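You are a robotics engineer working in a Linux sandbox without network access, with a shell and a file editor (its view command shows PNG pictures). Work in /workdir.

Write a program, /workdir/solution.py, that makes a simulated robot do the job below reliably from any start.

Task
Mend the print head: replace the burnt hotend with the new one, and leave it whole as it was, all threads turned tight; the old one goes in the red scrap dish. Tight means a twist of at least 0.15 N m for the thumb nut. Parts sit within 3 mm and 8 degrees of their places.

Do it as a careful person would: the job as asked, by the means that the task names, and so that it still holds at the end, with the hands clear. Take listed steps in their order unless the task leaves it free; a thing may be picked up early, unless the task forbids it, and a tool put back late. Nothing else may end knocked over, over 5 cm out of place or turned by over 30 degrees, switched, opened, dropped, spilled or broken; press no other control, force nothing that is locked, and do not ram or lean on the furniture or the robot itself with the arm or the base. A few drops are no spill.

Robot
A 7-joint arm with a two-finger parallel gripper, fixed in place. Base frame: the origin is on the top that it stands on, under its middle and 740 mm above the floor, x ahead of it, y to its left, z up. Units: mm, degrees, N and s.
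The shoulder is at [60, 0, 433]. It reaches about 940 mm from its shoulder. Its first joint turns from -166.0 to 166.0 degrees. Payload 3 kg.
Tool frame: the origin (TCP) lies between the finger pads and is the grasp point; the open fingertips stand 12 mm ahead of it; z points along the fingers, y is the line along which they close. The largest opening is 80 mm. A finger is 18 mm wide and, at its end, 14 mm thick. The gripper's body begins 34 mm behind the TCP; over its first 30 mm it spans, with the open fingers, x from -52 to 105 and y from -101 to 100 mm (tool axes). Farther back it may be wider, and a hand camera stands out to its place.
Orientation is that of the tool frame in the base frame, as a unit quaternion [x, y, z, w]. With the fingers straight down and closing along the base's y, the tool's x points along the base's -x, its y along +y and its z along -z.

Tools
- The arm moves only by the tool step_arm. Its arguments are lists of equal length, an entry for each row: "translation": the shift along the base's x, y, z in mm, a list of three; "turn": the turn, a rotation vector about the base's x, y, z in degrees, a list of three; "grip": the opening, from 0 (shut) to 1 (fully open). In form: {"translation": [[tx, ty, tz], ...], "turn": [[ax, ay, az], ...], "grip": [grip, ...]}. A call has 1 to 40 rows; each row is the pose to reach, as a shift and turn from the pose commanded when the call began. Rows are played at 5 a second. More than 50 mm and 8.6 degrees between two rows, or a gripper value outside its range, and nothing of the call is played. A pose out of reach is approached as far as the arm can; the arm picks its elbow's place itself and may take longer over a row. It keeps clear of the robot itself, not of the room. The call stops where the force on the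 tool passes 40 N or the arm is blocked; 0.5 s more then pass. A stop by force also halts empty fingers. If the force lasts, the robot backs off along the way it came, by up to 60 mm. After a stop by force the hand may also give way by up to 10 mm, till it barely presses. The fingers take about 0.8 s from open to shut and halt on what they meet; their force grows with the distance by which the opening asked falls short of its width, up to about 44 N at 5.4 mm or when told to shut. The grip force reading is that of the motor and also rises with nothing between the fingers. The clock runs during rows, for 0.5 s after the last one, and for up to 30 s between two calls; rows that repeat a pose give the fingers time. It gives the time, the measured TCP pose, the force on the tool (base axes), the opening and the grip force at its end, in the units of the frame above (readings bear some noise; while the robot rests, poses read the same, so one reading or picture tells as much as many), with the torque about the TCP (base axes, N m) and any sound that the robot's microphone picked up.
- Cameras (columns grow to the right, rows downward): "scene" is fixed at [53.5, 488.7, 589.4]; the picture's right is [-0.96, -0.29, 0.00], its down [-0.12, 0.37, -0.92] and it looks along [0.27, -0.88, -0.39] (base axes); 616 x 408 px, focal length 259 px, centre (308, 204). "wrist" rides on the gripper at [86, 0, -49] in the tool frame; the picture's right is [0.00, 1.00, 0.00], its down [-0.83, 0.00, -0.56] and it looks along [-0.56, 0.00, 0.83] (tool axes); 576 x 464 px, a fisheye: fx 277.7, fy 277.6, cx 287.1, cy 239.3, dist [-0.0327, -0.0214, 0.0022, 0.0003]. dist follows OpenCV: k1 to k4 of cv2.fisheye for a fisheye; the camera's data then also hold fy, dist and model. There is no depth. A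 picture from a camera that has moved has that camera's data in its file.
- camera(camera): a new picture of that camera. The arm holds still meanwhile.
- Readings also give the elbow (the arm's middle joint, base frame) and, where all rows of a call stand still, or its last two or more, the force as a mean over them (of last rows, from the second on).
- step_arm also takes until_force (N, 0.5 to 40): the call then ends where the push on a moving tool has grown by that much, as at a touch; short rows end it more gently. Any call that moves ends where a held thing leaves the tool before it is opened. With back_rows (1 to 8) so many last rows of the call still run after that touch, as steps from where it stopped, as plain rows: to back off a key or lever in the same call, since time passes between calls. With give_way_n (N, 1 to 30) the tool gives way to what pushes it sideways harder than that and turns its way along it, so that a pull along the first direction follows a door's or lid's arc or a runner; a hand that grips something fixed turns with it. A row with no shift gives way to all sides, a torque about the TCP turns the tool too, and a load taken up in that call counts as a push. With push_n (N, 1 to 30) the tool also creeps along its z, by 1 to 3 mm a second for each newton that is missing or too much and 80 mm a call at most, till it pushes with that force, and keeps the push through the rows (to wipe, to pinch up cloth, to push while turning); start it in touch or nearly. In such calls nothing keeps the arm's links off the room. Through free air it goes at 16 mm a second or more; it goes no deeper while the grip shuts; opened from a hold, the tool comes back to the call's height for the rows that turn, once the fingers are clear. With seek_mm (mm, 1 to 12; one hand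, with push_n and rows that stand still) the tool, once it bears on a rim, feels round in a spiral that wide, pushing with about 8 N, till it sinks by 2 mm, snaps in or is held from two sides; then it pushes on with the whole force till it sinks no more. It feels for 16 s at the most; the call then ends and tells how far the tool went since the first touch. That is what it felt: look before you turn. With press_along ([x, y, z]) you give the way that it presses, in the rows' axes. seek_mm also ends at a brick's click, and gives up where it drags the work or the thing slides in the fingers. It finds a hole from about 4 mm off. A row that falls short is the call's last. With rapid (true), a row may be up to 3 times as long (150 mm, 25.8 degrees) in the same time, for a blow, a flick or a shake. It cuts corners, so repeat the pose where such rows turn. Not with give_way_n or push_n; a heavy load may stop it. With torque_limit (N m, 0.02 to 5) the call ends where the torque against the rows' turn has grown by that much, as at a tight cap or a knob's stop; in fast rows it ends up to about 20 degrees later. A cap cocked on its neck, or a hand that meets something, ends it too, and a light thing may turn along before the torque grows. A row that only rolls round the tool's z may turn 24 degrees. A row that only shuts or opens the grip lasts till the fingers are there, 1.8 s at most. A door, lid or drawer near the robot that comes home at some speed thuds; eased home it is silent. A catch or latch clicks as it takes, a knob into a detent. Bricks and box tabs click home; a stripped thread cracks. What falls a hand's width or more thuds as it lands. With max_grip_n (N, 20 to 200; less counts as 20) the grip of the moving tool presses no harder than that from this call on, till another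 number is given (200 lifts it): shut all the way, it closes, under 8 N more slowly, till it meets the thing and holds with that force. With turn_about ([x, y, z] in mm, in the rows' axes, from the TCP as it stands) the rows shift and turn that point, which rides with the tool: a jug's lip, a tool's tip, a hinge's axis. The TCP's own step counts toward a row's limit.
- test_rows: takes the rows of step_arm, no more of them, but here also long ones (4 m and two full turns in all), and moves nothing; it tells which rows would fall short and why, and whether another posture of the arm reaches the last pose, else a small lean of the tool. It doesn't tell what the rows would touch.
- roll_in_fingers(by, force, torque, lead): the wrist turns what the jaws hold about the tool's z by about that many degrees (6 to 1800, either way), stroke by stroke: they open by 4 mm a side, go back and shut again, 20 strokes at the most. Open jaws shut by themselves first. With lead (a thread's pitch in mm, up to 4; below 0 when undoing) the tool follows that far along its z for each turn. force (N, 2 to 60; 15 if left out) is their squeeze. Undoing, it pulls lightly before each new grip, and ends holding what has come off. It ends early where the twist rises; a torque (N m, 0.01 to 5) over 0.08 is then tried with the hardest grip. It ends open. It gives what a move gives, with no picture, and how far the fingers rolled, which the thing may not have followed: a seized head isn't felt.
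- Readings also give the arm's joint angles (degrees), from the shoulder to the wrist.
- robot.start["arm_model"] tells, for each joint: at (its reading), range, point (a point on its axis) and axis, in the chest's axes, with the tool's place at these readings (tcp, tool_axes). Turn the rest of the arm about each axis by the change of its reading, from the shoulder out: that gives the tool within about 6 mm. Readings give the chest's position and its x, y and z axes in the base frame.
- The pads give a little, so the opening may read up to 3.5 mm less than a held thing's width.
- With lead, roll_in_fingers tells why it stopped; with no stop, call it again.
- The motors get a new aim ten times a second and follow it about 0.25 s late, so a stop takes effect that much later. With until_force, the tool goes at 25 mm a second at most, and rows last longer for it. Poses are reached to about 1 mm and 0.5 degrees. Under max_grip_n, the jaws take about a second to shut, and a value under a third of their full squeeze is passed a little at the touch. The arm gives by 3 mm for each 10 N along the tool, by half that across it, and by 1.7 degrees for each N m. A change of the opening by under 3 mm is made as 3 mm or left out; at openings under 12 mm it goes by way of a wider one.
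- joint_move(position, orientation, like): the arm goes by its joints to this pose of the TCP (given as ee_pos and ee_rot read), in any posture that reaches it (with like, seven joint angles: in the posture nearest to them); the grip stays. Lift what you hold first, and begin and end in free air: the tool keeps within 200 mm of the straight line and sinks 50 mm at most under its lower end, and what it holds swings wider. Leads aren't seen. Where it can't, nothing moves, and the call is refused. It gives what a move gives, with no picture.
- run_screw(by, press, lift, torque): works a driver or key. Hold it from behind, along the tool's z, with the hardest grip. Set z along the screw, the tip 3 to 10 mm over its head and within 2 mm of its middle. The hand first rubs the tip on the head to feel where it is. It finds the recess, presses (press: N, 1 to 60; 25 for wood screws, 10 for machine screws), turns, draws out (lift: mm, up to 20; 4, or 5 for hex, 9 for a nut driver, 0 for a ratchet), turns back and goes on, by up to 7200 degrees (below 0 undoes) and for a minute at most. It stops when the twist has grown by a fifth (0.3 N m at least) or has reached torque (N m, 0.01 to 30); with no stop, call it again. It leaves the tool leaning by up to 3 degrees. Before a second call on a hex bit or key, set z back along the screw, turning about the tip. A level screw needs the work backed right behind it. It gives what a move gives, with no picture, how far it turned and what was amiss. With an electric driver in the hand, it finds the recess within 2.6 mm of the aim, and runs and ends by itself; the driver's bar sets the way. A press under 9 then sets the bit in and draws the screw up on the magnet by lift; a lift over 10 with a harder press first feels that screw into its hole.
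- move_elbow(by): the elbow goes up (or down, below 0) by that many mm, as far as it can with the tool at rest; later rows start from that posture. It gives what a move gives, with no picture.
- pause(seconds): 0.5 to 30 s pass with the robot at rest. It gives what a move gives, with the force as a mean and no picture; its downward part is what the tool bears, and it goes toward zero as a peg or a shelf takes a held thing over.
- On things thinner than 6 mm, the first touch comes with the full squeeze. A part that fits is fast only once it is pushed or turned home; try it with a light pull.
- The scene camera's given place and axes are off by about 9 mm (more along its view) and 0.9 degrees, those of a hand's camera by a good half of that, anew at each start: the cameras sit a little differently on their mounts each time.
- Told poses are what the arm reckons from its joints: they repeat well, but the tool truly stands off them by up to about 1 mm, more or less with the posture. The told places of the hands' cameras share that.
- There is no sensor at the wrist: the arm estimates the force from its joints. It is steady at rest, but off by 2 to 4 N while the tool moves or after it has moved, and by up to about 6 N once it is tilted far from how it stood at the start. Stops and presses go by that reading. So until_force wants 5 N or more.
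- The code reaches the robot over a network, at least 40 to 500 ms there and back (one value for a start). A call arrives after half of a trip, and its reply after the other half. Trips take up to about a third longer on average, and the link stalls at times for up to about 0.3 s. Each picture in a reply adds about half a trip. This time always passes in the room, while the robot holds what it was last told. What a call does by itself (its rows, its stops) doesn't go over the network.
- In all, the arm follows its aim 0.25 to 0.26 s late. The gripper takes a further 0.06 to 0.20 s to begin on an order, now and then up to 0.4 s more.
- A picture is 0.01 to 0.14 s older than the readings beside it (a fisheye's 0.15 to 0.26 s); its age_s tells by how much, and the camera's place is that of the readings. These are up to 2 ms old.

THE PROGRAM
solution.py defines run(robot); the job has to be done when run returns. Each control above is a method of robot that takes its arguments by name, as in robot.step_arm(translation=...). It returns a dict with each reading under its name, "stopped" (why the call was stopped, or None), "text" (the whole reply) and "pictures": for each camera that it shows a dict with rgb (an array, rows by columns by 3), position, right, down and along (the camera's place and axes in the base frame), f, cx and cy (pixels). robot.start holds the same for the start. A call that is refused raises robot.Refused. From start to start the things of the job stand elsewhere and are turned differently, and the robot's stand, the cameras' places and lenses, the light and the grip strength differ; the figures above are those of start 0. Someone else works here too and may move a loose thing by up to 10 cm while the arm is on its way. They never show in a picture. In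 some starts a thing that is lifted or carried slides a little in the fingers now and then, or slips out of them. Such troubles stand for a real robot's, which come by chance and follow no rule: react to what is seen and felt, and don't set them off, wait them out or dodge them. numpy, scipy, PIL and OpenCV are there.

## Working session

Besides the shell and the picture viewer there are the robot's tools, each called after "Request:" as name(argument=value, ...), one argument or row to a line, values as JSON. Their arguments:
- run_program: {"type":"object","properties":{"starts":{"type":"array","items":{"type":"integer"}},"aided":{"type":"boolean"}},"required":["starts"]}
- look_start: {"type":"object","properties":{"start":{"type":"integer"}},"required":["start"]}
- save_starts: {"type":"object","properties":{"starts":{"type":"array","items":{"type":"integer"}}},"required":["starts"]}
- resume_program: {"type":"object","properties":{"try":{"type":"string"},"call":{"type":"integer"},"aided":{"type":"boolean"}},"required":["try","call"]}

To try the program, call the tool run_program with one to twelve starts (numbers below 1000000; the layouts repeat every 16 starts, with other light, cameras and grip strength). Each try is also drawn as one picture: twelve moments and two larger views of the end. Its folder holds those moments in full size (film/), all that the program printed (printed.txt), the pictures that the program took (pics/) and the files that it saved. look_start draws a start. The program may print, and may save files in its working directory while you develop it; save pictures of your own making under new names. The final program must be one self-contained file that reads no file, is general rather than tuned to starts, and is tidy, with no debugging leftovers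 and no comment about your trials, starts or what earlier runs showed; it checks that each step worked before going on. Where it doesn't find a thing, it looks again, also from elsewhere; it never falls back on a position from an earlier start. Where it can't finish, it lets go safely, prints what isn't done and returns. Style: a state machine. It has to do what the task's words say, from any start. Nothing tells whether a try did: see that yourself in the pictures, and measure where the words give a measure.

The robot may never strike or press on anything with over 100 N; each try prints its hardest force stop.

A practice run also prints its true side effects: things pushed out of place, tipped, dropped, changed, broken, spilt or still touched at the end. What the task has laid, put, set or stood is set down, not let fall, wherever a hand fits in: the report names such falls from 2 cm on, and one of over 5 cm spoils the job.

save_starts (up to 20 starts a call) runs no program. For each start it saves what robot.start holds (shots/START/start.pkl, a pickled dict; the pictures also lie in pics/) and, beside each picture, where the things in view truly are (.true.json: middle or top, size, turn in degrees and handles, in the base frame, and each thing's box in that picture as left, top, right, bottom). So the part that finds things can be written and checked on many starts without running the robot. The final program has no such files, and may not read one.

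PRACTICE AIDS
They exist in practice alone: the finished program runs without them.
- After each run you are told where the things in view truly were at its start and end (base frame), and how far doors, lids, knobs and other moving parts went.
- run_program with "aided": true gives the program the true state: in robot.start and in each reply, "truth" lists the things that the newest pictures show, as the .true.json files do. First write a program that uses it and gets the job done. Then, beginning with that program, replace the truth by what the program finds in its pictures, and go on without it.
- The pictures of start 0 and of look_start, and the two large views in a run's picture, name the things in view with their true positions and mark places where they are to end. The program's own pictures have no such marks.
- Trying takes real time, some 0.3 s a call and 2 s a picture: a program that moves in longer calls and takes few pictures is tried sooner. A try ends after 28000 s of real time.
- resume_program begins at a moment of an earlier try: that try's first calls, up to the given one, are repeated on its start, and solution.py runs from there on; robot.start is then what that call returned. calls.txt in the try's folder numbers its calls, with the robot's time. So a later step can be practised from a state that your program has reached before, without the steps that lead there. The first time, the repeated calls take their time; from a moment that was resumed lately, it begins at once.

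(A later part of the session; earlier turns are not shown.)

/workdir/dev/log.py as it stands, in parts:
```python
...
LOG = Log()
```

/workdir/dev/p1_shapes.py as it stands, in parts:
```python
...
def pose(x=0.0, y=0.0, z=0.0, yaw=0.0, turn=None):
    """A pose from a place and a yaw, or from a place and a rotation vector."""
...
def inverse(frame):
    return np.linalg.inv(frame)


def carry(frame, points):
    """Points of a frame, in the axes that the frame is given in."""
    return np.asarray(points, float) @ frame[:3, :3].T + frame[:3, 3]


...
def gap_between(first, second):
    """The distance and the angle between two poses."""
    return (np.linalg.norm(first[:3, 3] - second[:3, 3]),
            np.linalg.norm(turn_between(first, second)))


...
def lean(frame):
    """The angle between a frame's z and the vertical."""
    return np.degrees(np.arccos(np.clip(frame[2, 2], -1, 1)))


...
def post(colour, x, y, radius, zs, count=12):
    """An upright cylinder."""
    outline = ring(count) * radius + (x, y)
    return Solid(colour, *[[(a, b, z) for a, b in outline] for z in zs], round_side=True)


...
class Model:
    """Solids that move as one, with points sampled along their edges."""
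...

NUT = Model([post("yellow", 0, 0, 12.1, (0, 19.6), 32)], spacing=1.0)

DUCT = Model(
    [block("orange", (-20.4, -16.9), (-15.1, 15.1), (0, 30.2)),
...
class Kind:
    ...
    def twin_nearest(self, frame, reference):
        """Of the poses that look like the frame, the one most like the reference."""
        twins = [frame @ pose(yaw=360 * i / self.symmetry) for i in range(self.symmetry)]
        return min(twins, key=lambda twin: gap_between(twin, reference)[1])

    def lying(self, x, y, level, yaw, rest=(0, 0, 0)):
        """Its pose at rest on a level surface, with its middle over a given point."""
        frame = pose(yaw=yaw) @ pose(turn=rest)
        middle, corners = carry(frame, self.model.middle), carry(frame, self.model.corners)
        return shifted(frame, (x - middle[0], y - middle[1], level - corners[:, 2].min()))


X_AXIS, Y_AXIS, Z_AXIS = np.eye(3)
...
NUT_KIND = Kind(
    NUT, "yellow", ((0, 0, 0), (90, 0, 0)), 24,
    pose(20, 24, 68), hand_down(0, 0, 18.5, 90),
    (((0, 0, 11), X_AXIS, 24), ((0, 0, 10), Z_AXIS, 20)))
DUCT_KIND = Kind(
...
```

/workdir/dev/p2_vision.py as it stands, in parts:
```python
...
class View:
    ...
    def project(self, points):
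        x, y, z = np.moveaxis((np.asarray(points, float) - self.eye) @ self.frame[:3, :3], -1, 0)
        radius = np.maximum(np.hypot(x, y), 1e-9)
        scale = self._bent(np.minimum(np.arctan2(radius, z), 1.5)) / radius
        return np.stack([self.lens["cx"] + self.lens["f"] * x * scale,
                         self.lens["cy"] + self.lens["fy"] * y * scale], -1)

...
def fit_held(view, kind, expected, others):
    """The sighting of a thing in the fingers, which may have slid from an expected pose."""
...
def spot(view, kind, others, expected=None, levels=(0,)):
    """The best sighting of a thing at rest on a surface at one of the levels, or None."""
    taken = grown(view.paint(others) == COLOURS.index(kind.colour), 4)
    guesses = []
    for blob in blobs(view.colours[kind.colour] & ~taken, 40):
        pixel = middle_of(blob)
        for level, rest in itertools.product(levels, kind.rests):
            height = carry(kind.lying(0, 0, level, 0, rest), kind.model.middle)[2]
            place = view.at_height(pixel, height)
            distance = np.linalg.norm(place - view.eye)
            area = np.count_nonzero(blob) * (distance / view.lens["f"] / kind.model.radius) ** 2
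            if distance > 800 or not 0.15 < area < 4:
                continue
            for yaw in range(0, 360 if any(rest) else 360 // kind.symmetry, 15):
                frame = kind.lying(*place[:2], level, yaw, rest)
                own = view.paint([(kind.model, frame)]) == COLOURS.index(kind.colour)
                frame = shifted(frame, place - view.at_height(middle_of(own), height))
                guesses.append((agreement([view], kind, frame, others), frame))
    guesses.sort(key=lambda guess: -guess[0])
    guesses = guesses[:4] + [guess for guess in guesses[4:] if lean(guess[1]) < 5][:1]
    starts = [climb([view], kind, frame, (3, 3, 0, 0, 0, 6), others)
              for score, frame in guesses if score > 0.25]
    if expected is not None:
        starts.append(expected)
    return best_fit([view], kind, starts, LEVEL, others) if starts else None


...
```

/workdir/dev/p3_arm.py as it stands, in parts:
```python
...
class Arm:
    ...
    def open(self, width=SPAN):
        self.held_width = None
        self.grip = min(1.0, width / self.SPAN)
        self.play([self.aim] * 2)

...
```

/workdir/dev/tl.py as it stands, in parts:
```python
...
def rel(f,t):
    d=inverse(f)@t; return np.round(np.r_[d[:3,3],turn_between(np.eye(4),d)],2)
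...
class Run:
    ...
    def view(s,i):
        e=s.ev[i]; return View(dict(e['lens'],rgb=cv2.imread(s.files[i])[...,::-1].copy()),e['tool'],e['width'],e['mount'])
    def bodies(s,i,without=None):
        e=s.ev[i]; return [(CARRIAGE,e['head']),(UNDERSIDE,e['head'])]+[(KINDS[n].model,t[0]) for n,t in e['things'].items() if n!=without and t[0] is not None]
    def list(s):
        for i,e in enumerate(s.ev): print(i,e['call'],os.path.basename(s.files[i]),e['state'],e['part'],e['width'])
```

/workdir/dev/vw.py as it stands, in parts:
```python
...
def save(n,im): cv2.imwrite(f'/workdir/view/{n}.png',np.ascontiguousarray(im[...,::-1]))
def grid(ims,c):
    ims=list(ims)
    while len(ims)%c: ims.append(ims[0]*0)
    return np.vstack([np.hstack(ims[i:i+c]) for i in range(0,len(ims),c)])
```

```bash
cd /workdir/dev; cat log.py tl.py build.py s.sh ex.py t1.py; cat g.py; ls /workdir /workdir/runs
```

```text
class Log:
    def __init__(s):
        import pickle, time
        s.pk = pickle; s.events = []; s.n = 0; s.job = None; s.calls = 0; s.truth = None; s.clock = 0; s.file = None
        np.set_printoptions(precision=2, suppress=True, linewidth=200)
    def out(s, *a):
        if s.file is None: s.file = open("log.txt", "w")
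        print(*a, file=s.file, flush=True)
    def rel(s, f, t):
        d = inverse(f) @ t; return np.round(np.r_[d[:3, 3], turn_between(np.eye(4), d)], 2)
    def note(s, *a): s.out("   ", *[round(x, 2) if isinstance(x, float) else x for x in a])
    def call(s, arm, r):
        s.calls += 1; s.clock = r.get("clock")
        snd = [l for l in r["text"].split("\n") if l.startswith("sound") or "rolled" in l]
        h = s.job.head if s.job and s.job.head is not None else np.eye(4)
        s.out("        .", s.calls - 1, s.clock, carry(inverse(h), arm.tool[:3, 3]).round(1), "yaw", round(tilt_and_yaw(inverse(h) @ arm.tool)[1]), "J3", arm.joints[2], "J7", arm.joints[6], "F", arm.force, "w", arm.width, arm.stopped[:90], *snd)
        if any(l.startswith("sound") for l in snd): s.note("SOUND", *snd)
    def picture(s, arm, p):
        s.calls += 1; s.n += 1
        d = {k: v for k, v in p.items() if k != "rgb"}
        s.events.append(dict(lens=d, tool=arm.tool, width=arm.width, mount=arm.mount, call=s.calls - 1, head=s.job.head, hold=s.job.hold, part=s.job.part and s.job.part.name, state=s.st,
                             things={t.name: (t.frame, t.place.name, t.seat) for t in (s.job.old, s.job.dish, *s.job.stack)}))
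        s.pk.dump(s.events, open("events.pkl", "wb")); s.out("      pic", s.n - 1, "call", s.calls - 1)
    def state(s, job, st):
        s.job = job; s.st = st.value; s.out(st.value, job.part.name if job.part else "", "call", s.calls - 1, "t", s.clock)
    def trouble(s, job, st):
        import traceback
        s.out("TROUBLE", traceback.format_exc().strip().split("\n")[-1]); return st
    def sighting(s, t, g):
        s.note("sight", t.name, *((s.rel(s.job.head, g.frame), g.support, g.agreement, "" if g.sure else "UNSURE") if g else ("NONE",)))
    def held(s, job, v, g): s.note("held", job.part.name, s.rel(v.tool @ job.hold, g.frame), "vs usual", s.rel(v.tool @ inverse(job.part.kind.grip), g.frame), g.support, g.agreement, "" if g.sure else "UNSURE")
    def head(s, job, sup): s.note("head", s.rel(np.eye(4), job.head), "mount", s.rel(np.eye(4), job.arm.mount), np.array(sup))
    def seat(s, job, g): s.note("seat", job.part.name, s.rel(job.part.frame, g.frame), g.support, g.agreement, "" if g.sure else "UNSURE")
    def gripped(s, job): s.note("gripped", job.part.name, s.rel(job.part.frame, job.arm.tool @ job.hold), job.arm.width, job.arm.force)
    def down(s, job, t): s.note("down", s.rel(job.head, job.arm.tool @ job.hold))
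    def where(s, job): return s.rel(job.head @ job.part.kind.seat, job.arm.tool @ job.hold)
    def seated(s, job, goal): s.note("seated", job.part.name, s.where(job), "from goal", s.rel(goal @ job.hold, job.arm.tool @ job.hold), job.arm.force)
    def tried(s, job, goal): s.note("tried", s.rel(job.head @ job.part.kind.seat, goal @ job.hold)[[0, 1, 2, 5]], "->", s.where(job)[[0, 1, 2, 5]], job.arm.force)
    def walls(s, job, start, w): s.note("walls", np.array(w), s.where(job))
    def checked(s, job, p, g): s.note("checked", p.name, s.rel(job.head @ p.kind.seat, g.frame), g.support, g.agreement, "" if g.sure else "UNSURE")


LOG = Log()
import sys,glob,pickle,re,time
sys.path.insert(0,'/workdir/dev')
exec(''.join(open(f'/workdir/dev/{f}').read() for f in sorted(glob.glob('p[1234]_*.py',root_dir='/workdir/dev'))))
exec(open('/workdir/dev/log.py').read()); LOG.out=lambda *a:None
from vw import load,save,grid
np.set_printoptions(precision=2,suppress=True,linewidth=200)
def mk(p,mount=np.eye(4),w=None):
    t=np.eye(4); t[:3,:3]=Rotation.from_quat(p['ee_rot']).as_matrix(); t[:3,3]=p['ee_pos']
    return View(p,t,w or p.get('width') or 80,mount)
def sdir(s): return f'/workdir/runs/{"009" if s<8 else "010"}_start{s}'
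def true(p,n):
    for k in p['truth']:
        if k['name']==n: return k
def rel(f,t):
    d=inverse(f)@t; return np.round(np.r_[d[:3,3],turn_between(np.eye(4),d)],2)
def overlay(v,bodies,c=None,half=90,s=4,extra=()):
    c=v.project(carry(bodies[0][1],bodies[0][0].middle) if c is None else c)
    M=np.array([[s,0,(half-c[0])*s],[0,s,(half-c[1])*s]]); im=cv2.warpAffine(v.lens['rgb'],M,(2*half*s,2*half*s),flags=cv2.INTER_CUBIC)
    im=(255*(im/255.)**.7).astype(np.uint8)
    P=match_edges(v,list(bodies),list(extra),2)[0]
    for a,b in (v.project(P)-c+half)*s: cv2.circle(im,(int(round(a)),int(round(b))),1,(0,255,0),-1)
    return im
import os
KINDS={'burnt hotend':HOTEND_KIND,'new hotend':HOTEND_KIND,'clamp':CLAMP_KIND,'thumb nut':NUT_KIND,'fan duct':DUCT_KIND,'scrap dish':DISH_KIND}
class Run:
    def __init__(s,name):
        s.d=glob.glob(f'/workdir/runs/{name}*')[0] if not os.path.isdir(f'/workdir/runs/{name}') else f'/workdir/runs/{name}'; s.ev=load(s.d+'/events.pkl')
        s.files=sorted(glob.glob(s.d+'/pics/*_wrist.png'),key=lambda f:int(os.path.basename(f).split('_')[0]))[-len(s.ev):]
    def view(s,i):
        e=s.ev[i]; return View(dict(e['lens'],rgb=cv2.imread(s.files[i])[...,::-1].copy()),e['tool'],e['width'],e['mount'])
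    def bodies(s,i,without=None):
        e=s.ev[i]; return [(CARRIAGE,e['head']),(UNDERSIDE,e['head'])]+[(KINDS[n].model,t[0]) for n,t in e['things'].items() if n!=without and t[0] is not None]
    def list(s):
        for i,e in enumerate(s.ev): print(i,e['call'],os.path.basename(s.files[i]),e['state'],e['part'],e['width'])
import sys,glob,re
src=''.join(open(f).read() for f in sorted(glob.glob('/workdir/dev/p[1-9]_*.py')))
if 'final' in sys.argv: src=''.join(l for l in src.splitlines(True) if not l.rstrip().endswith('# dev'))
else: src+=open('/workdir/dev/log.py').read()
compile(src,'solution.py','exec'); open('/workdir/solution.py','w').write(src); print(len(src.splitlines()),'lines')
#!/bin/bash
for d in /workdir/runs/$1*; do echo "== $d"; grep -v '^      pic' $d/log.txt | grep -v '^        \.' | grep -v '^choose\|^lift' | cut -c1-${2:-200}; done
import sys,glob
src=''.join(open(f).read() for f in sorted(glob.glob('/workdir/dev/p[1-9]_*.py')))+open('/workdir/dev/log.py').read()+open(sys.argv[1]).read()
compile(src,'solution.py','exec'); open('/workdir/solution.py','w').write(src)
from tl import *
res={}
for s in range(16):
    if s==7: continue
    P={n:load(f'{sdir(s)}/v_{n}.pkl') for n in('s0','s1','s2','c0','c1','c2','c3')}
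    t=true(P['c1'],'hotend clamp'); H0=pose(*t['centre'][:2],0,t['yaw'])@pose(0,-24,0)
    V={n:mk(P[n]) for n in P}; t0=time.time()
    hs=[spot_head(V[n]) for n in('s0','s1','s2')]; t1=time.time()
    H,M,sup=calibrate([V[n] for n in('s2','c0','c1','c2','c3')],hs[2]); res[s]=(H,M); t2=time.time()
    print(s,*[None if h is None else rel(H0,h)[[0,1,5]].round() for h in hs],'head',rel(H0,H)[[0,1,5]],'mount',rel(np.eye(4),M),'sup',np.array(sup),round(t1-t0,1),round(t2-t1,1))
    B=whole_head(H)+[(UNDERSIDE,H)]
    for n in('s2','c0'):
        t0=time.time(); d=spot(V[n],DISH_KIND,B); t=true(P[n],'red scrap dish') or true(P[n],'red scrap dish inside'); out=[]
        if d and t: out+=['dish',rel(pose(*t.get('centre',t.get('top'))[:2],0,t['yaw']),d.frame)[[0,1,5]],round(d.support,2),round(d.agreement,2)]
        h=spot(V[n],HOTEND_KIND,B+([(DISH,d.frame)] if d else [])); t=true(P[n],'new hotend')
        if h and t: out+=['hot',rel(pose(*t['centre'][:2],0,t['yaw']),h.frame),round(h.support,2),round(h.agreement,2)]
        print('   ',n,*out,round(time.time()-t0,1))
pickle.dump(res,open('cal.pkl','wb'))
from tl import *
from scipy.optimize import minimize
cal=load('cal.pkl'); D=[]
for s in (0,1,3,4,5,8,10,12,14,15):
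    H,M=cal[s]
    for n in('c1','c2','c3'): D.append((mk(load(f'{sdir(s)}/v_{n}.pkl'),M),H@NUT_KIND.seat,[b for b in whole_head(H) if b[0] is not NUT]))
r=Run('025'); D.append((r.view(8),r.ev[8]['things']['thumb nut'][0],r.bodies(8,'thumb nut')))
def model(R,z0,z1,hr): return Model([post('yellow',0,0,R,(z0,z1),8),post('black',0,0,hr,(z1,z1+.02),12)],spacing=.6)
q=np.array([12.3,3,19.0,2.3,0,0])
for it,reach in enumerate((4,3,2,2,1.5,1.5)):
    m=model(*q[:4]); A=[];b=[];W=[]
    for v,f,o in D:
        f=f@pose(q[4],q[5]); P,off,w,sl=match_edges(v,[(m,f)],o,reach); L=carry(inverse(f),P); sl=sl@f[:3,:3]; rad=np.hypot(L[:,0],L[:,1]); hole=rad<5; u=L*[1,1,0]/rad[:,None]
        t=np.clip((L[:,2]-q[1])/(q[2]-q[1]),0,1)
        A.append(np.c_[(sl*u).sum(1)*~hole,sl[:,2]*(1-t),sl[:,2]*t,(sl*u).sum(1)*hole,sl[:,0],sl[:,1]]); b.append(off); W.append(w)
    A,b,W=map(np.concatenate,(A,b,W)); st=robust_step(A,b,W,np.ones(6)*1e-3,np.zeros(6),reach); q+=st; print(q,support_of(A,b,W,st))
m=model(*q[:4]); save('a',grid([overlay(v,[(m,f)],half=50,s=5) for v,f,o in (D[6],D[7],D[8],D[-1])],4))
/workdir:
dev
pics
runs
shots
solution.py
start0
view

/workdir/runs:
002_start1
004_start14
005_start14
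006_start14
007_start14
008_start14
009_start0
009_start1
009_start2
009_start3
009_start4
009_start5
009_start6
009_start7
010_start10
010_start11
010_start12
010_start13
010_start14
010_start15
010_start8
010_start9
011_start14
012_start14
013_start14
014_start14
015_start14
016_start14
017_start14
018_start14
019_start14
020_start0
021_start0
022_start14
023_start14
024_start14
025_start14
```

```bash
cd /workdir/dev; ./s.sh 025 180; ls /workdir/runs/025_start14 | head; cat /workdir/runs/025_start14/printed.txt | head
```

```text
== /workdir/runs/025_start14
find_head  call 0 t 0.0
measure_head  call 4 t 4.5
    head [450.22 243.54   0.    -0.    -0.    -0.24] mount [-2.74 -3.91 -0.36  0.34  0.42  0.63] [0.65 0.66 0.56 0.69 0.58]
survey  call 19 t 24.2
    sight scrap dish [165.68  10.53  -0.15   0.01   0.   163.04] 0.37 0.94 
    sight new hotend [-210.11  128.17    0.01    0.      0.    -80.13] 0.53 0.78 
take_off fan duct call 19 t 24.2
    seat fan duct [-0.04 -0.21 -0.49  0.15 -0.04  0.21] 0.56 0.69 
    gripped fan duct [0.3  0.26 0.5  0.   0.   0.08] 40.9 [0.1 1.1 0.3]
park fan duct call 28 t 42.1
    down [   0.55 -119.9     0.2     0.08    0.08  -14.87]
take_off thumb nut call 34 t 53.2
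    seat thumb nut [ 0.23 -1.1   0.02  0.15  0.01  0.01] 0.51 0.79 
    gripped thumb nut [ -0.02  -0.49   8.5    0.    -0.26 178.3 ] 22.7 [0.  1.9 0.2]
park thumb nut call 54 t 256.9
    down [  80.55 -119.51   -1.31    0.17    0.17  -45.09]
take_off clamp call 61 t 273.6
    seat clamp [-0.5   0.11  0.01  0.05 -0.12  0.18] 0.72 0.81 
    gripped clamp [-0.39  0.29  0.5  -0.23  0.23  0.01] 15.4 [-0.6 -0.8  0.9]
park clamp call 70 t 288.1
    down [ -80.16 -119.83    2.3     0.12   -0.23   30.04]
take_off burnt hotend call 76 t 299.1
    gripped burnt hotend [ 0.37  0.16 -0.    0.    0.    0.08] 20.7 [-0.5  0.4  2.4]
discard burnt hotend call 84 t 314.2
    sight scrap dish [166.58   8.37   0.22   0.    -0.01 162.77] 0.47 0.96 
    sight scrap dish [166.52   7.66   0.46   0.01  -0.02 162.97] 0.45 0.97 
    down [166.26   7.74   3.9   -0.08  -0.08   0.08]
pick_up new hotend call 92 t 329.1
    sight new hotend [-209.68  126.42   -0.1     0.      0.    -79.91] 0.7 0.87 
    sight new hotend [-208.93  126.4    -0.2     0.      0.    -79.84] 0.75 0.81 
    gripped new hotend [ 0.06 -0.24  0.03 -0.46  0.04 -0.11] 20.4 [0.4 1.5 1.1]
insert new hotend call 105 t 355.4
    firm [-0.23  0.65 -0.1   0.3  -0.    0.1 ] 0.7 0.6 slid [-0.23  0.91 -0.19  0.54 -0.09  0.13] 0.72 0.6
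    held new hotend [-0.23  0.65 -0.1   0.3  -0.    0.1 ] vs usual [-0.27  0.08 -0.2   0.08  0.02  0.03] 0.7 0.6 
    walls [ 0.91 -0.39  0.92] [ 0.03  0.94  3.2   0.08 -0.14 -0.05]
    seated new hotend [ 0.13 -0.46 -0.6   0.08 -0.14 -0.05] from goal [ 0.13 -0.46 -0.6   0.08 -0.14 -0.05] [-0.9  1.   4.3]
verify new hotend call 120 t 382.1
    checked new hotend [ 0.34  0.04 -0.36  0.46 -0.65  0.09] 0.63 0.85 
pick_up clamp call 128 t 392.0
    sight clamp [ -79.73 -118.36   -0.34    0.      0.     29.93] 0.83 0.86 
    sight clamp [ -79.43 -118.72   -0.45    0.     -0.01   29.78] 0.73 0.91 
    gripped clamp [ 0.  0. -0.  0. -0.  0.] 15.4 [-0.2  1.4  0.1]
insert clamp call 140 t 413.4
    firm [-0.46  0.35  0.12 -0.01 -0.31  0.01] 0.73 0.93 slid [-0.26  0.35  0.01 -0.14 -0.68 -0.02] 0.76 0.93
    held clamp [-0.46  0.35  0.12 -0.01 -0.31  0.01] vs usual [-0.63  0.25  0.18 -0.12 -0.29  0.  ] 0.73 0.93 
    tried [-0.5   0.11  0.01  0.18] -> [-0.16  0.6  11.08  0.36] [ 0.8  1.  -0.2]
    tried [-0.11  0.65  0.01  0.18] -> [0.14 0.6  1.88 0.36] [0.4 1.4 1.3]
    seated clamp [ 0.74  0.54 -0.12 -0.01 -0.29  0.36] from goal [ 1.24  0.43 -0.14 -0.05 -0.17  0.18] [0.6 1.9 0.2]
verify clamp call 154 t 434.9
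    checked clamp [ 0.57  1.14 -0.24  1.46  0.48  0.46] 0.7 0.84 
pick_up thumb nut call 163 t 448.2
    sight thumb nut [  81.18 -118.72   -1.35    0.17    0.17  -44.2 ] 0.61 0.73 
    sight thumb nut [  80.07 -119.62   -0.03    0.      0.      4.77] 0.49 0.79 
    gripped thumb nut [ 0.  -0.   0.1  0.   0.  -0. ] 23.0 [0.3 1.7 1.5]
insert thumb nut call 176 t 470.0
    firm [0.63 0.06 0.   0.06 0.05 0.  ] 0.34 0.79 slid [-0.35  4.81 -1.72 -5.22 -0.17  0.02] 0.6 0.85
    held thumb nut [-0.35  4.81 -1.72 -5.22 -0.17  0.02] vs usual [-0.18  4.7  -1.75 -5.37 -0.38  0.08] 0.6 0.85 
park thumb nut call 179 t 473.9
    down [ -79.3  -119.53    0.3     4.71   -1.13  -14.88]
pick_up thumb nut call 186 t 487.1
    sight thumb nut [ -80.56 -121.92    0.23    4.73   -1.    -11.73] 0.69 0.89 
    sight thumb nut [ -80.74 -124.07    0.07    0.      0.      4.68] 0.59 0.84 
    gripped thumb nut [-0. -0. -0.  0.  0. -0.] 23.0 [0.7 2.3 0.9]
insert thumb nut call 199 t 509.5
    firm [ 0.03 -0.53 -0.07  0.08  0.    0.  ] 0.4 0.79 slid [-0.16  4.53 -1.64 -5.55 -0.36 -0.05] 0.45 0.86
    held thumb nut [-0.16  4.53 -1.64 -5.55 -0.36 -0.05] vs usual [-0.61  4.77 -1.57 -5.56 -0.2  -0.06] 0.45 0.86 
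park thumb nut call 202 t 512.6
    down [ -79.22 -119.61    0.37    4.46   -0.82  -15.17]
pick_up thumb nut call 209 t 525.9
    sight thumb nut [ -79.72 -122.74    0.31    4.47   -0.73  -12.86] 0.67 0.9 
    sight thumb nut [ -79.92 -124.54    0.06    0.      0.     -4.12] 0.61 0.84 
    gripped thumb nut [-0.  0. -0.  0.  0. -0.] 23.0 [ 0.8  2.1 -0.3]
insert thumb nut call 222 t 548.3
    firm [0.57 0.33 0.05 0.04 0.04 0.  ] 0.35 0.79 slid [-0.52  4.87 -1.57 -5.63  0.2  -0.02] 0.54 0.85
    held thumb nut [-0.52  4.87 -1.57 -5.63  0.2  -0.02] vs usual [ 0.01  4.93 -1.52 -5.76  0.01 -0.02] 0.54 0.85 
park thumb nut call 225 t 551.4
    down [ -79.18 -119.37    0.47    4.45   -0.59  -15.11]
pick_up thumb nut call 232 t 564.2
    sight thumb nut [ -80.81 -122.43    0.43    4.46   -0.54  -13.91] 0.64 0.87 
    sight thumb nut [ -80.67 -124.39   -0.      0.      0.      5.06] 0.66 0.86 
    gripped thumb nut [ 0.   0.   0.1  0.   0.  -0. ] 23.5 [1.6 1.5 1. ]
insert thumb nut call 245 t 586.5
    firm [ 0.72  0.03 -0.12  0.05  0.07 -0.  ] 0.36 0.81 slid [ 0.26  2.98 -1.32 -8.72  0.41  0.02] 0.53 0.89
    held thumb nut [ 0.26  2.98 -1.32 -8.72  0.41  0.02] vs usual [-0.02  3.04 -1.13 -8.88  0.4   0.22] 0.53 0.89 
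park thumb nut call 248 t 589.6
    down [ -79.98 -120.14    0.51    1.31    0.44  -14.99]
pick_up thumb nut call 255 t 602.1
    sight thumb nut [ -81.18 -121.9     0.43    1.32    0.42  -16.8 ] 0.61 0.86 
    sight thumb nut [ -81.07 -123.01    0.06    0.      0.      3.25] 0.6 0.83 
    gripped thumb nut [-0.1  -0.02 -0.    0.   -0.   -0.  ] 23.0 [ 0.3  1.8 -0.2]
insert thumb nut call 270 t 627.0
    firm [-0.2  -0.17  0.04  0.07  0.04 -0.  ] 0.36 0.79 slid [ -0.95   3.07  -1.03 -10.81   0.59  -0.13] 0.53 0.88
    held thumb nut [ -0.95   3.07  -1.03 -10.81   0.59  -0.13] vs usual [ -0.89   3.03  -0.97 -10.92   0.83  -0.17] 0.53 0.88 
park thumb nut call 273 t 630.1
    down [ -79.7  -120.4     0.58   -0.49    0.98  -15.03]
pick_up thumb nut call 280 t 642.7
    sight thumb nut [ -79.51 -123.01   -0.05    0.      0.      1.42] 0.65 0.86 
    sight thumb nut [ -79.75 -123.31    0.03    0.      0.    -15.04] 0.54 0.85 
    gripped thumb nut [ 0. -0.  0.  0.  0. -0.] 23.0 [1.3 2.7 0.6]
insert thumb nut call 293 t 664.7
    firm [-0.18 -0.44  0.02  0.1   0.05 -0.  ] 0.41 0.8 slid [-0.27  5.49 -2.21 -5.71 -0.48  0.22] 0.57 0.87
    held thumb nut [-0.27  5.49 -2.21 -5.71 -0.48  0.22] vs usual [-0.35  5.02 -2.17 -5.68 -0.64  0.29] 0.57 0.87 
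park thumb nut call 296 t 667.7
    down [ -79.66 -118.65   -0.04    4.52   -1.36  -14.7 ]
pick_up thumb nut call 303 t 680.7
    sight thumb nut [ -80.46 -121.73   -0.11    4.54   -1.27  -12.34] 0.71 0.89 
    sight thumb nut [ -81.38 -123.71    0.12    0.      0.      9.48] 0.59 0.82 
    sight thumb nut [ -81.36 -123.73   -0.      0.      0.     -0.26] 0.64 0.85 
    gripped thumb nut [-0.  0. -0. -0.  0.  0.] 23.0 [ 0.2  0.5 -0.7]
insert thumb nut call 320 t 708.5
    firm [-0.1  -0.72  0.01  0.15  0.03  0.  ] 0.41 0.79 slid [-0.77  8.46 -3.55  5.76 -0.55  0.  ] 0.58 0.85
    held thumb nut [-0.77  8.46 -3.55  5.76 -0.55  0.  ] vs usual [-0.91  8.75 -3.63  5.92 -0.52  0.02] 0.58 0.85 
park thumb nut call 323 t 711.6
    down [  79.89 -120.67   -3.92   -4.19    0.23  -15.03]
pick_up thumb nut call 330 t 724.9
    sight thumb nut [  78.67 -127.78   -0.08    0.      0.     -0.7 ] 0.66 0.81 
    sight thumb nut [  78.23 -128.36   -0.11    0.      0.    -16.33] 0.65 0.83 
    gripped thumb nut [-0.03  0.1   0.1  -0.   -0.    0.  ] 23.5 [1.2 1.1 0. ]
insert thumb nut call 343 t 746.1
    firm [ 0.12 -0.46  0.06  0.13 -0.05  0.01] 0.49 0.81 slid [-0.84  4.93 -1.83 -5.38 -0.77  0.26] 0.51 0.86
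    held thumb nut [ 0.12 -0.46  0.06  0.13 -0.05  0.01] vs usual [-0.24 -0.88 -0.24  0.03  0.01 -0.08] 0.49 0.81 
    tried [ 0.23 -1.1   0.02  0.01] -> [ 0.23 -1.29  5.36 -0.24] [-0.1  2.3  0.2]
    pull 0.1 4.73 [ 1.2  5.4 -9.4]
    seated thumb nut [  -0.16   -0.21    4.66    0.02   -0.02 -119.96] from goal [  -0.39    0.9     4.63   -0.06   -0.19 -119.97] [-0.5  2.4 -1.3]
tighten thumb nut call 353 t 764.0
verify thumb nut call 374 t 940.0
    checked thumb nut [-0.07  0.02  0.06  0.92 -0.81 -2.72] 0.58 0.81 
pick_up fan duct call 383 t 952.5
    sight fan duct [  -0.58 -119.79   -0.13    0.09    0.08  -14.85] 0.53 0.62 
    sight fan duct [  -0.58 -120.05   -0.32    0.08    0.08  -14.99] 0.7 0.74 
    gripped fan duct [ 0.09  0.02  0.1  -0.   -0.   -0.41] 40.9 [0.5 1.  0.4]
insert fan duct call 395 t 974.0
    firm [-0.24 -0.52  0.29  0.34 -0.07  0.16] 0.57 0.65 slid [-0.2  -0.28  0.45  1.04 -0.05 -0.12] 0.6 0.65
    held fan duct [-0.24 -0.52  0.29  0.34 -0.07  0.16] vs usual [ 0.05 -1.15  0.57  0.54 -0.38 -0.12] 0.57 0.65 
    tried [-0.04 -0.21 -0.49  0.21] -> [ 0.25 -0.28  1.18  0.29] [ 0.   2.2 -0.2]
    press -0.4 1.26 [-5.8 -1.6 19.1]
    press -1.1 0.56 [-6.8 -2.1 21.7]
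    press -1.1 0.56 [-7.8 -3.3 27.8]
    seated fan duct [ 0.31 -0.3   0.07  0.3  -0.29  0.12] from goal [ 0.35 -0.09  0.56  0.15 -0.25 -0.09] [-0.2  1.5  1.6]
verify fan duct call 408 t 995.2
    checked fan duct [-0.04 -0.16 -0.8  -0.85 -0.16  0.12] 0.63 0.78 
inspect  call 417 t 1005.9
calls.txt
events.pkl
film
film.png
log.txt
pics
printed.txt
solution.py
Done: the new hotend is in, the head is whole, the burnt one is in the dish.
```

```bash
cd /workdir/dev; cat > g.py <<'E'
from tl import *
r=Run('025'); r.list()
m=Model([post("yellow",0,0,12.68,(2.9,18.95),8),post("yellow",0,0,7,(0,2.9),12),post("black",0,0,2.4,(18.95,18.97),12)],spacing=1.0)
ims=[]
for i in (8,23,24,25,26,27,28,29):
    e=r.ev[i]; v=r.view(i)
    f=e['things']['thumb nut'][0] if e['hold'] is None else v.tool@e['hold']
    c=v.project(carry(f,m.middle)); s=5; half=45
    M=np.array([[s,0,(half-c[0])*s],[0,s,(half-c[1])*s]]); im=cv2.warpAffine(v.lens['rgb'],M,(2*half*s,2*half*s),flags=cv2.INTER_CUBIC)
    ims.append((255*(im/255.)**.7).astype(np.uint8))
save('a',grid(ims,4))
E
python g.py
```

```text
0 4 004_wrist.png find_head None 80.1
1 6 007_wrist.png measure_head None 80.1
2 8 009_wrist.png measure_head None 80.1
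3 11 013_wrist.png measure_head None 80.1
4 15 018_wrist.png measure_head None 80.1
5 19 023_wrist.png measure_head None 80.1
6 25 031_wrist.png take_off fan duct 57.1
7 30 037_wrist.png park fan duct 40.9
8 40 051_wrist.png take_off thumb nut 40.0
9 57 073_wrist.png park thumb nut 22.7
10 67 085_wrist.png take_off clamp 31.9
11 72 090_wrist.png park clamp 15.1
12 86 106_wrist.png discard burnt hotend 20.4
13 88 108_wrist.png discard burnt hotend 20.4
14 96 117_wrist.png pick_up new hotend 79.5
15 99 120_wrist.png pick_up new hotend 79.5
16 108 130_wrist.png insert new hotend 20.4
17 124 147_wrist.png verify new hotend 80.1
18 128 152_wrist.png verify new hotend 80.1
19 132 156_wrist.png pick_up clamp 80.1
20 135 159_wrist.png pick_up clamp 80.1
21 143 168_wrist.png insert clamp 15.4
22 159 185_wrist.png verify clamp 80.1
23 163 189_wrist.png verify clamp 80.1
24 167 193_wrist.png pick_up thumb nut 80.1
25 170 197_wrist.png pick_up thumb nut 80.1
26 179 206_wrist.png insert thumb nut 23.0
27 182 209_wrist.png park thumb nut 23.0
28 190 218_wrist.png pick_up thumb nut 79.5
29 193 221_wrist.png pick_up thumb nut 79.5
30 202 231_wrist.png insert thumb nut 23.0
31 205 234_wrist.png park thumb nut 23.0
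32 213 242_wrist.png pick_up thumb nut 80.1
33 216 245_wrist.png pick_up thumb nut 80.1
34 225 255_wrist.png insert thumb nut 23.0
35 228 258_wrist.png park thumb nut 23.0
36 236 267_wrist.png pick_up thumb nut 79.8
37 239 270_wrist.png pick_up thumb nut 79.8
38 248 279_wrist.png insert thumb nut 23.5
39 251 282_wrist.png park thumb nut 23.0
40 259 291_wrist.png pick_up thumb nut 80.1
41 262 294_wrist.png pick_up thumb nut 80.1
42 273 305_wrist.png insert thumb nut 23.0
43 276 309_wrist.png park thumb nut 23.0
44 284 317_wrist.png pick_up thumb nut 80.1
45 287 320_wrist.png pick_up thumb nut 80.1
46 296 330_wrist.png insert thumb nut 23.0
47 299 333_wrist.png park thumb nut 23.0
48 307 341_wrist.png pick_up thumb nut 79.8
49 310 344_wrist.png pick_up thumb nut 79.8
50 314 348_wrist.png pick_up thumb nut 79.8
51 323 358_wrist.png insert thumb nut 23.0
52 326 361_wrist.png park thumb nut 23.0
53 334 369_wrist.png pick_up thumb nut 80.1
54 337 372_wrist.png pick_up thumb nut 80.1
55 346 382_wrist.png insert thumb nut 23.5
56 379 419_wrist.png verify thumb nut 80.1
57 383 423_wrist.png verify thumb nut 80.1
58 387 427_wrist.png pick_up fan duct 80.1
59 390 430_wrist.png pick_up fan duct 80.1
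60 398 438_wrist.png insert fan duct 40.9
61 413 454_wrist.png verify fan duct 80.1
62 417 458_wrist.png verify fan duct 80.1
```

View /workdir/view/a.png

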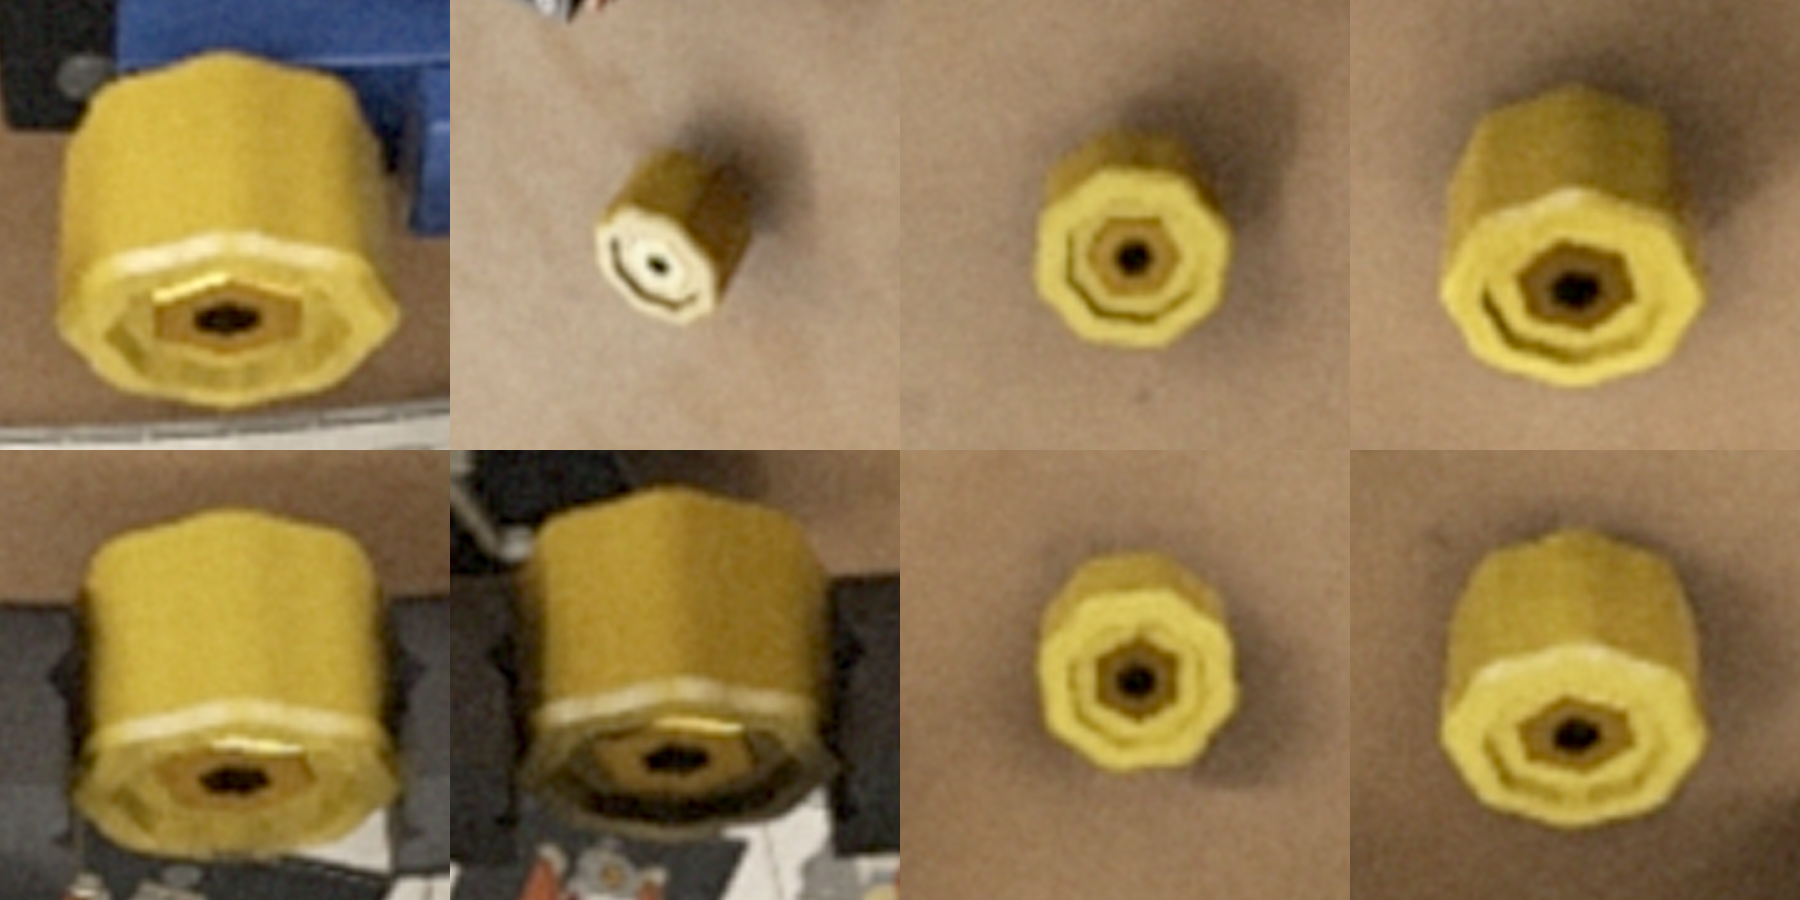

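```bash
cd /workdir/dev; python - <<'E'
import re
s=open('p1_shapes.py').read()
s=s.replace('''NUT = Model([post("yellow", 0, 0, 12.1, (0, 19.6), 32)], spacing=1.0)''','''NUT = Model(
    [post("yellow", 0, 0, 12.68, (2.9, 18.95), 8), post("yellow", 0, 0, 7, (0, 2.9)),
     post("black", 0, 0, 2.4, (18.95, 18.97))], spacing=0.7)''')
s=s.replace('''NUT, "yellow", ((0, 0, 0), (90, 0, 0)), 24,''','''NUT, "yellow", ((0, 0, 0), (90, 0, 0), (180, 0, 0)), 8,''')
open('p1_shapes.py','w').write(s)
E
cat > g.py <<'E'
from tl import *
r=Run('025')
LOG.note=lambda *a:print('   ',*[round(x,2) if isinstance(x,float) else x for x in a])
for i in (26,30,34,38,42,46,51,55):
    e=r.ev[i]; v=r.view(i); pv=r.view(i-1); pe=r.ev[i-1]
    s=spot(pv,NUT_KIND,r.bodies(i-1,'thumb nut'))
    print(i,'table',rel(pe['head'],s.frame),round(s.support,2),round(s.agreement,2), 'old',rel(pe['head'],e['things']['thumb nut'][0]))
    old=e['things']['thumb nut'][0]
    f=v.tool@e['hold']@pose(yaw=rel(old,s.frame)[5])
    g=fit_held(v,NUT_KIND,f,r.bodies(i,'thumb nut'))
E
python g.py
```

```text
26 table [  80.52 -119.26   -0.01    0.     -0.     15.51] 0.69 0.84 old [  80.07 -119.62   -0.03    0.      0.    -40.23]
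    firm [-0.2   0.66  0.14  0.06 -0.06 -0.15] 0.43 0.87 slid [-0.31  0.8   0.72  1.17 -1.28 -1.87] 0.58 0.85
30 table [ -80.79 -123.29   -0.02    0.01   -0.     30.72] 0.79 0.91 old [ -80.74 -124.07    0.07    0.      0.    -10.32]
    firm [ 0.2   0.09  0.08  0.2  -0.09 -0.01] 0.7 0.87 slid [ 0.17  0.03  0.44  1.03 -0.76 -0.14] 0.74 0.86
34 table [ -79.98 -123.79    0.05    0.01   -0.     25.36] 0.83 0.92 old [ -79.92 -124.54    0.06    0.      0.    -19.12]
    firm [-0.07  0.78  0.17  0.08 -0.07  0.  ] 0.71 0.88 slid [-0.34  0.5   0.84  1.02 -0.86  0.09] 0.75 0.86
38 table [ -80.9  -123.88    0.14    0.01    0.    -15.68] 0.85 0.93 old [ -80.67 -124.39   -0.      0.      0.     -9.94]
    firm [ 0.14 -0.    0.12  0.05  0.04 -0.08] 0.43 0.9 slid [ 0.12  0.86 -0.11  1.41  0.1  -0.71] 0.45 0.89
42 table [ -81.15 -122.28   -0.      0.01    0.     -2.66] 0.82 0.91 old [ -81.07 -123.01    0.06    0.      0.    -11.75]
    firm [-0.18  0.94 -0.07  0.06 -0.03 -0.04] 0.67 0.89 slid [-0.27  0.46  0.73  1.47 -0.28 -0.22] 0.73 0.87
46 table [ -79.61 -122.71   -0.01    0.01   -0.     39.92] 0.82 0.92 old [ -79.75 -123.31    0.03    0.      0.    -15.04]
    firm [ 0.3   0.3   0.09  0.17 -0.17 -0.13] 0.66 0.89 slid [ 0.09  0.24  0.62  1.07 -1.03 -0.42] 0.75 0.87
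51 table [ -80.9  -123.31    0.02    0.01   -0.     39.95] 0.85 0.91 old [ -81.36 -123.73   -0.      0.      0.     -0.26]
    firm [ 0.09 -0.07 -0.14 -0.02 -0.03  0.08] 0.49 0.88 slid [ 0.17  0.01  0.27  1.05 -1.13  1.03] 0.49 0.86
55 table [  78.4  -127.88   -0.08    0.01    0.     -4.78] 0.84 0.89 old [  78.23 -128.36   -0.11    0.      0.    -16.33]
    firm [ 0.05  0.02  0.26  0.1  -0.07  0.08] 0.42 0.9 slid [ 0.24  0.14  0.63  1.64 -1.42  1.56] 0.52 0.88
```

```bash
cd /workdir/dev; python - <<'E'
s=open('p1_shapes.py').read()
s=s.replace('''    def lying(self''','''    def misfit(self, frame, reference):
        """The distance and the angle between two poses, as far as they matter."""
        distance, angle = gap_between(self.twin_nearest(frame, reference), reference)
        return distance, lean(inverse(reference) @ frame) if self.symmetry > 2 else angle

    def lying(self''')
s=s.replace('''    (((0, 0, 11), X_AXIS, 24), ((0, 0, 10), Z_AXIS, 20)))''','''    (((0, 0, 11), X_AXIS, 24), ((0, 0, 10), Z_AXIS, 20)),
    tuple(pose(yaw=yaw) for yaw in (-15, -5, 5, 15)))''')
open('p1_shapes.py','w').write(s)

s=open('p2_vision.py').read()
s=s.replace('''    if expected is not None:
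        starts.append(expected)
''','''    if expected is not None:
        starts.append(kind.at_rest(expected, levels[0]))
''')
open('p2_vision.py','w').write(s)
E
cat > g.py <<'E'
from tl import *
r=Run('025')
LOG.note=lambda *a:print('   ',*[round(x,2) if isinstance(x,float) else x for x in a])
for i in (26,30,34,38,42,46,51,55):
    e=r.ev[i]; v=r.view(i); t=time.time()
    g=fit_held(v,NUT_KIND,v.tool@e['hold'],r.bodies(i,'thumb nut')); print(round(time.time()-t,1))
E
python g.py; cat /workdir/runs/025_start14/calls.txt | sed -n 350,378p | cut -c1-250; grep -n "rolled" /workdir/runs/025_start14/log.txt | cut -c1-330
```

```text
    firm [-0.44  0.36  0.08  0.2  -0.02 -0.  ] 0.71 0.88 slid [-0.41  0.18  0.57  1.34 -0.06  0.02] 0.74 0.86
0.4
    firm [ 0.11  0.24  0.05  0.23  0.09 -5.13] 0.71 0.87 slid [-0.02 -0.12  0.71  1.51  0.25 -1.13] 0.73 0.86
0.5
    firm [-0.6   0.5   0.18  0.1   0.01 -0.02] 0.71 0.88 slid [-0.62  0.1   0.84  1.31  0.1   0.02] 0.76 0.86
0.4
    firm [ -0.04   0.37  -0.17   0.12   0.05 -20.08] 0.57 0.91 slid [ -0.06   1.7   -1.41  -0.92  -0.12 -15.81] 0.61 0.92
0.5
    firm [-0.17  0.54  0.42  0.7  -0.2   5.23] 0.68 0.88 slid [-0.25  0.53  0.61  1.35 -0.27  7.2 ] 0.73 0.87
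0.6
    firm [ 0.06  0.27  0.28  0.36 -0.07  5.3 ] 0.68 0.88 slid [-0.01  0.34  0.48  1.32 -0.07  7.27] 0.76 0.88
0.5
    firm [-0.2  -0.36  0.42  0.53 -0.18 10.13] 0.68 0.87 slid [-0.37 -0.48  0.71  1.32  0.06 11.55] 0.73 0.87
0.7
    firm [  0.02  -0.29   0.66   0.69  -0.   -19.98] 0.62 0.89 slid [  0.14  -0.12   0.75   1.53  -0.13 -20.39] 0.67 0.88
0.8
350 759.6 s step_arm
351 761.5 s step_arm
352 762.7 s step_arm
353 764.0 s step_arm
354 768.7 s step_arm
355 770.7 s step_arm
356 791.2 s roll_in_fingers
357 796.0 s step_arm
358 797.5 s step_arm
359 817.1 s roll_in_fingers
360 821.8 s step_arm
361 823.4 s step_arm
362 843.9 s roll_in_fingers
363 848.6 s step_arm
364 850.3 s step_arm
365 870.5 s roll_in_fingers
366 875.2 s step_arm
367 876.8 s step_arm
368 896.7 s roll_in_fingers
369 901.5 s step_arm
370 903.0 s step_arm
371 920.5 s roll_in_fingers
372 925.2 s step_arm
373 926.9 s step_arm
374 940.0 s roll_in_fingers
375 941.3 s step_arm
376 942.9 s step_arm
377 945.6 s step_arm
378 946.8 s step_arm
59:        . 42 119.0 [19.6 24.1 93.3] yaw -192 J3 19.3 J7 -105.6 F [-1.2  1.3 -0.7] w 35.8  fingers rolled: -720.0
62:        . 45 177.0 [21.2 23.6 94.8] yaw -191 J3 26.3 J7 -100.9 F [-0.4  0.1 -0.3] w 35.8  fingers rolled: -720.0
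65:        . 48 235.6 [19.9 23.9 96.9] yaw -191 J3 28.4 J7 -99.7 F [0.4 1.5 0.2] w 35.8  fingers rolled: -720.0
68:        . 51 251.9 [ 20.   23.4 100.5] yaw -92 J3 42.7 J7 -190.7 F [0.2 1.9 0.5] w 22.7 it has come off its thread and is still held fingers rolled: -280.0
510:        . 356 791.2 [20.  23.7 90.8] yaw -11 J3 -14.4 J7 20.3 F [1.3 2.  0.4] w 37.0  fingers rolled: 360.0
513:        . 359 817.1 [20.  23.6 91.7] yaw -12 J3 -8.6 J7 29.8 F [0.6 1.4 0.2] w 35.8  fingers rolled: 360.0
516:        . 362 843.9 [20.  23.6 92.5] yaw -12 J3 -7.1 J7 33.7 F [ 1.2  0.7 -1.9] w 35.8  fingers rolled: 360.0
519:        . 365 870.5 [20.5 23.6 91.2] yaw -12 J3 -4.6 J7 36.3 F [ 0.1  1.3 -0.3] w 35.8  fingers rolled: 360.0
522:        . 368 896.7 [19.9 23.4 92. ] yaw -12 J3 -3.1 J7 38.2 F [-0.4  0.5 -0.2] w 35.8  fingers rolled: 360.0
525:        . 371 920.5 [20.2 23.5 92. ] yaw -22 J3 -5.2 J7 46.9 F [ 0.3  2.2 -2. ] w 35.8 the twist at the wrist rose to the torque asked for fingers rolled: 234.0
528:        . 374 940.0 [21.  23.4 92.2] yaw -205 J3 23.6 J7 -88.4 F [-1.1  1.5 -1. ] w 36.7 the twist at the wrist rose to the torque asked for fingers rolled: 1.0
```

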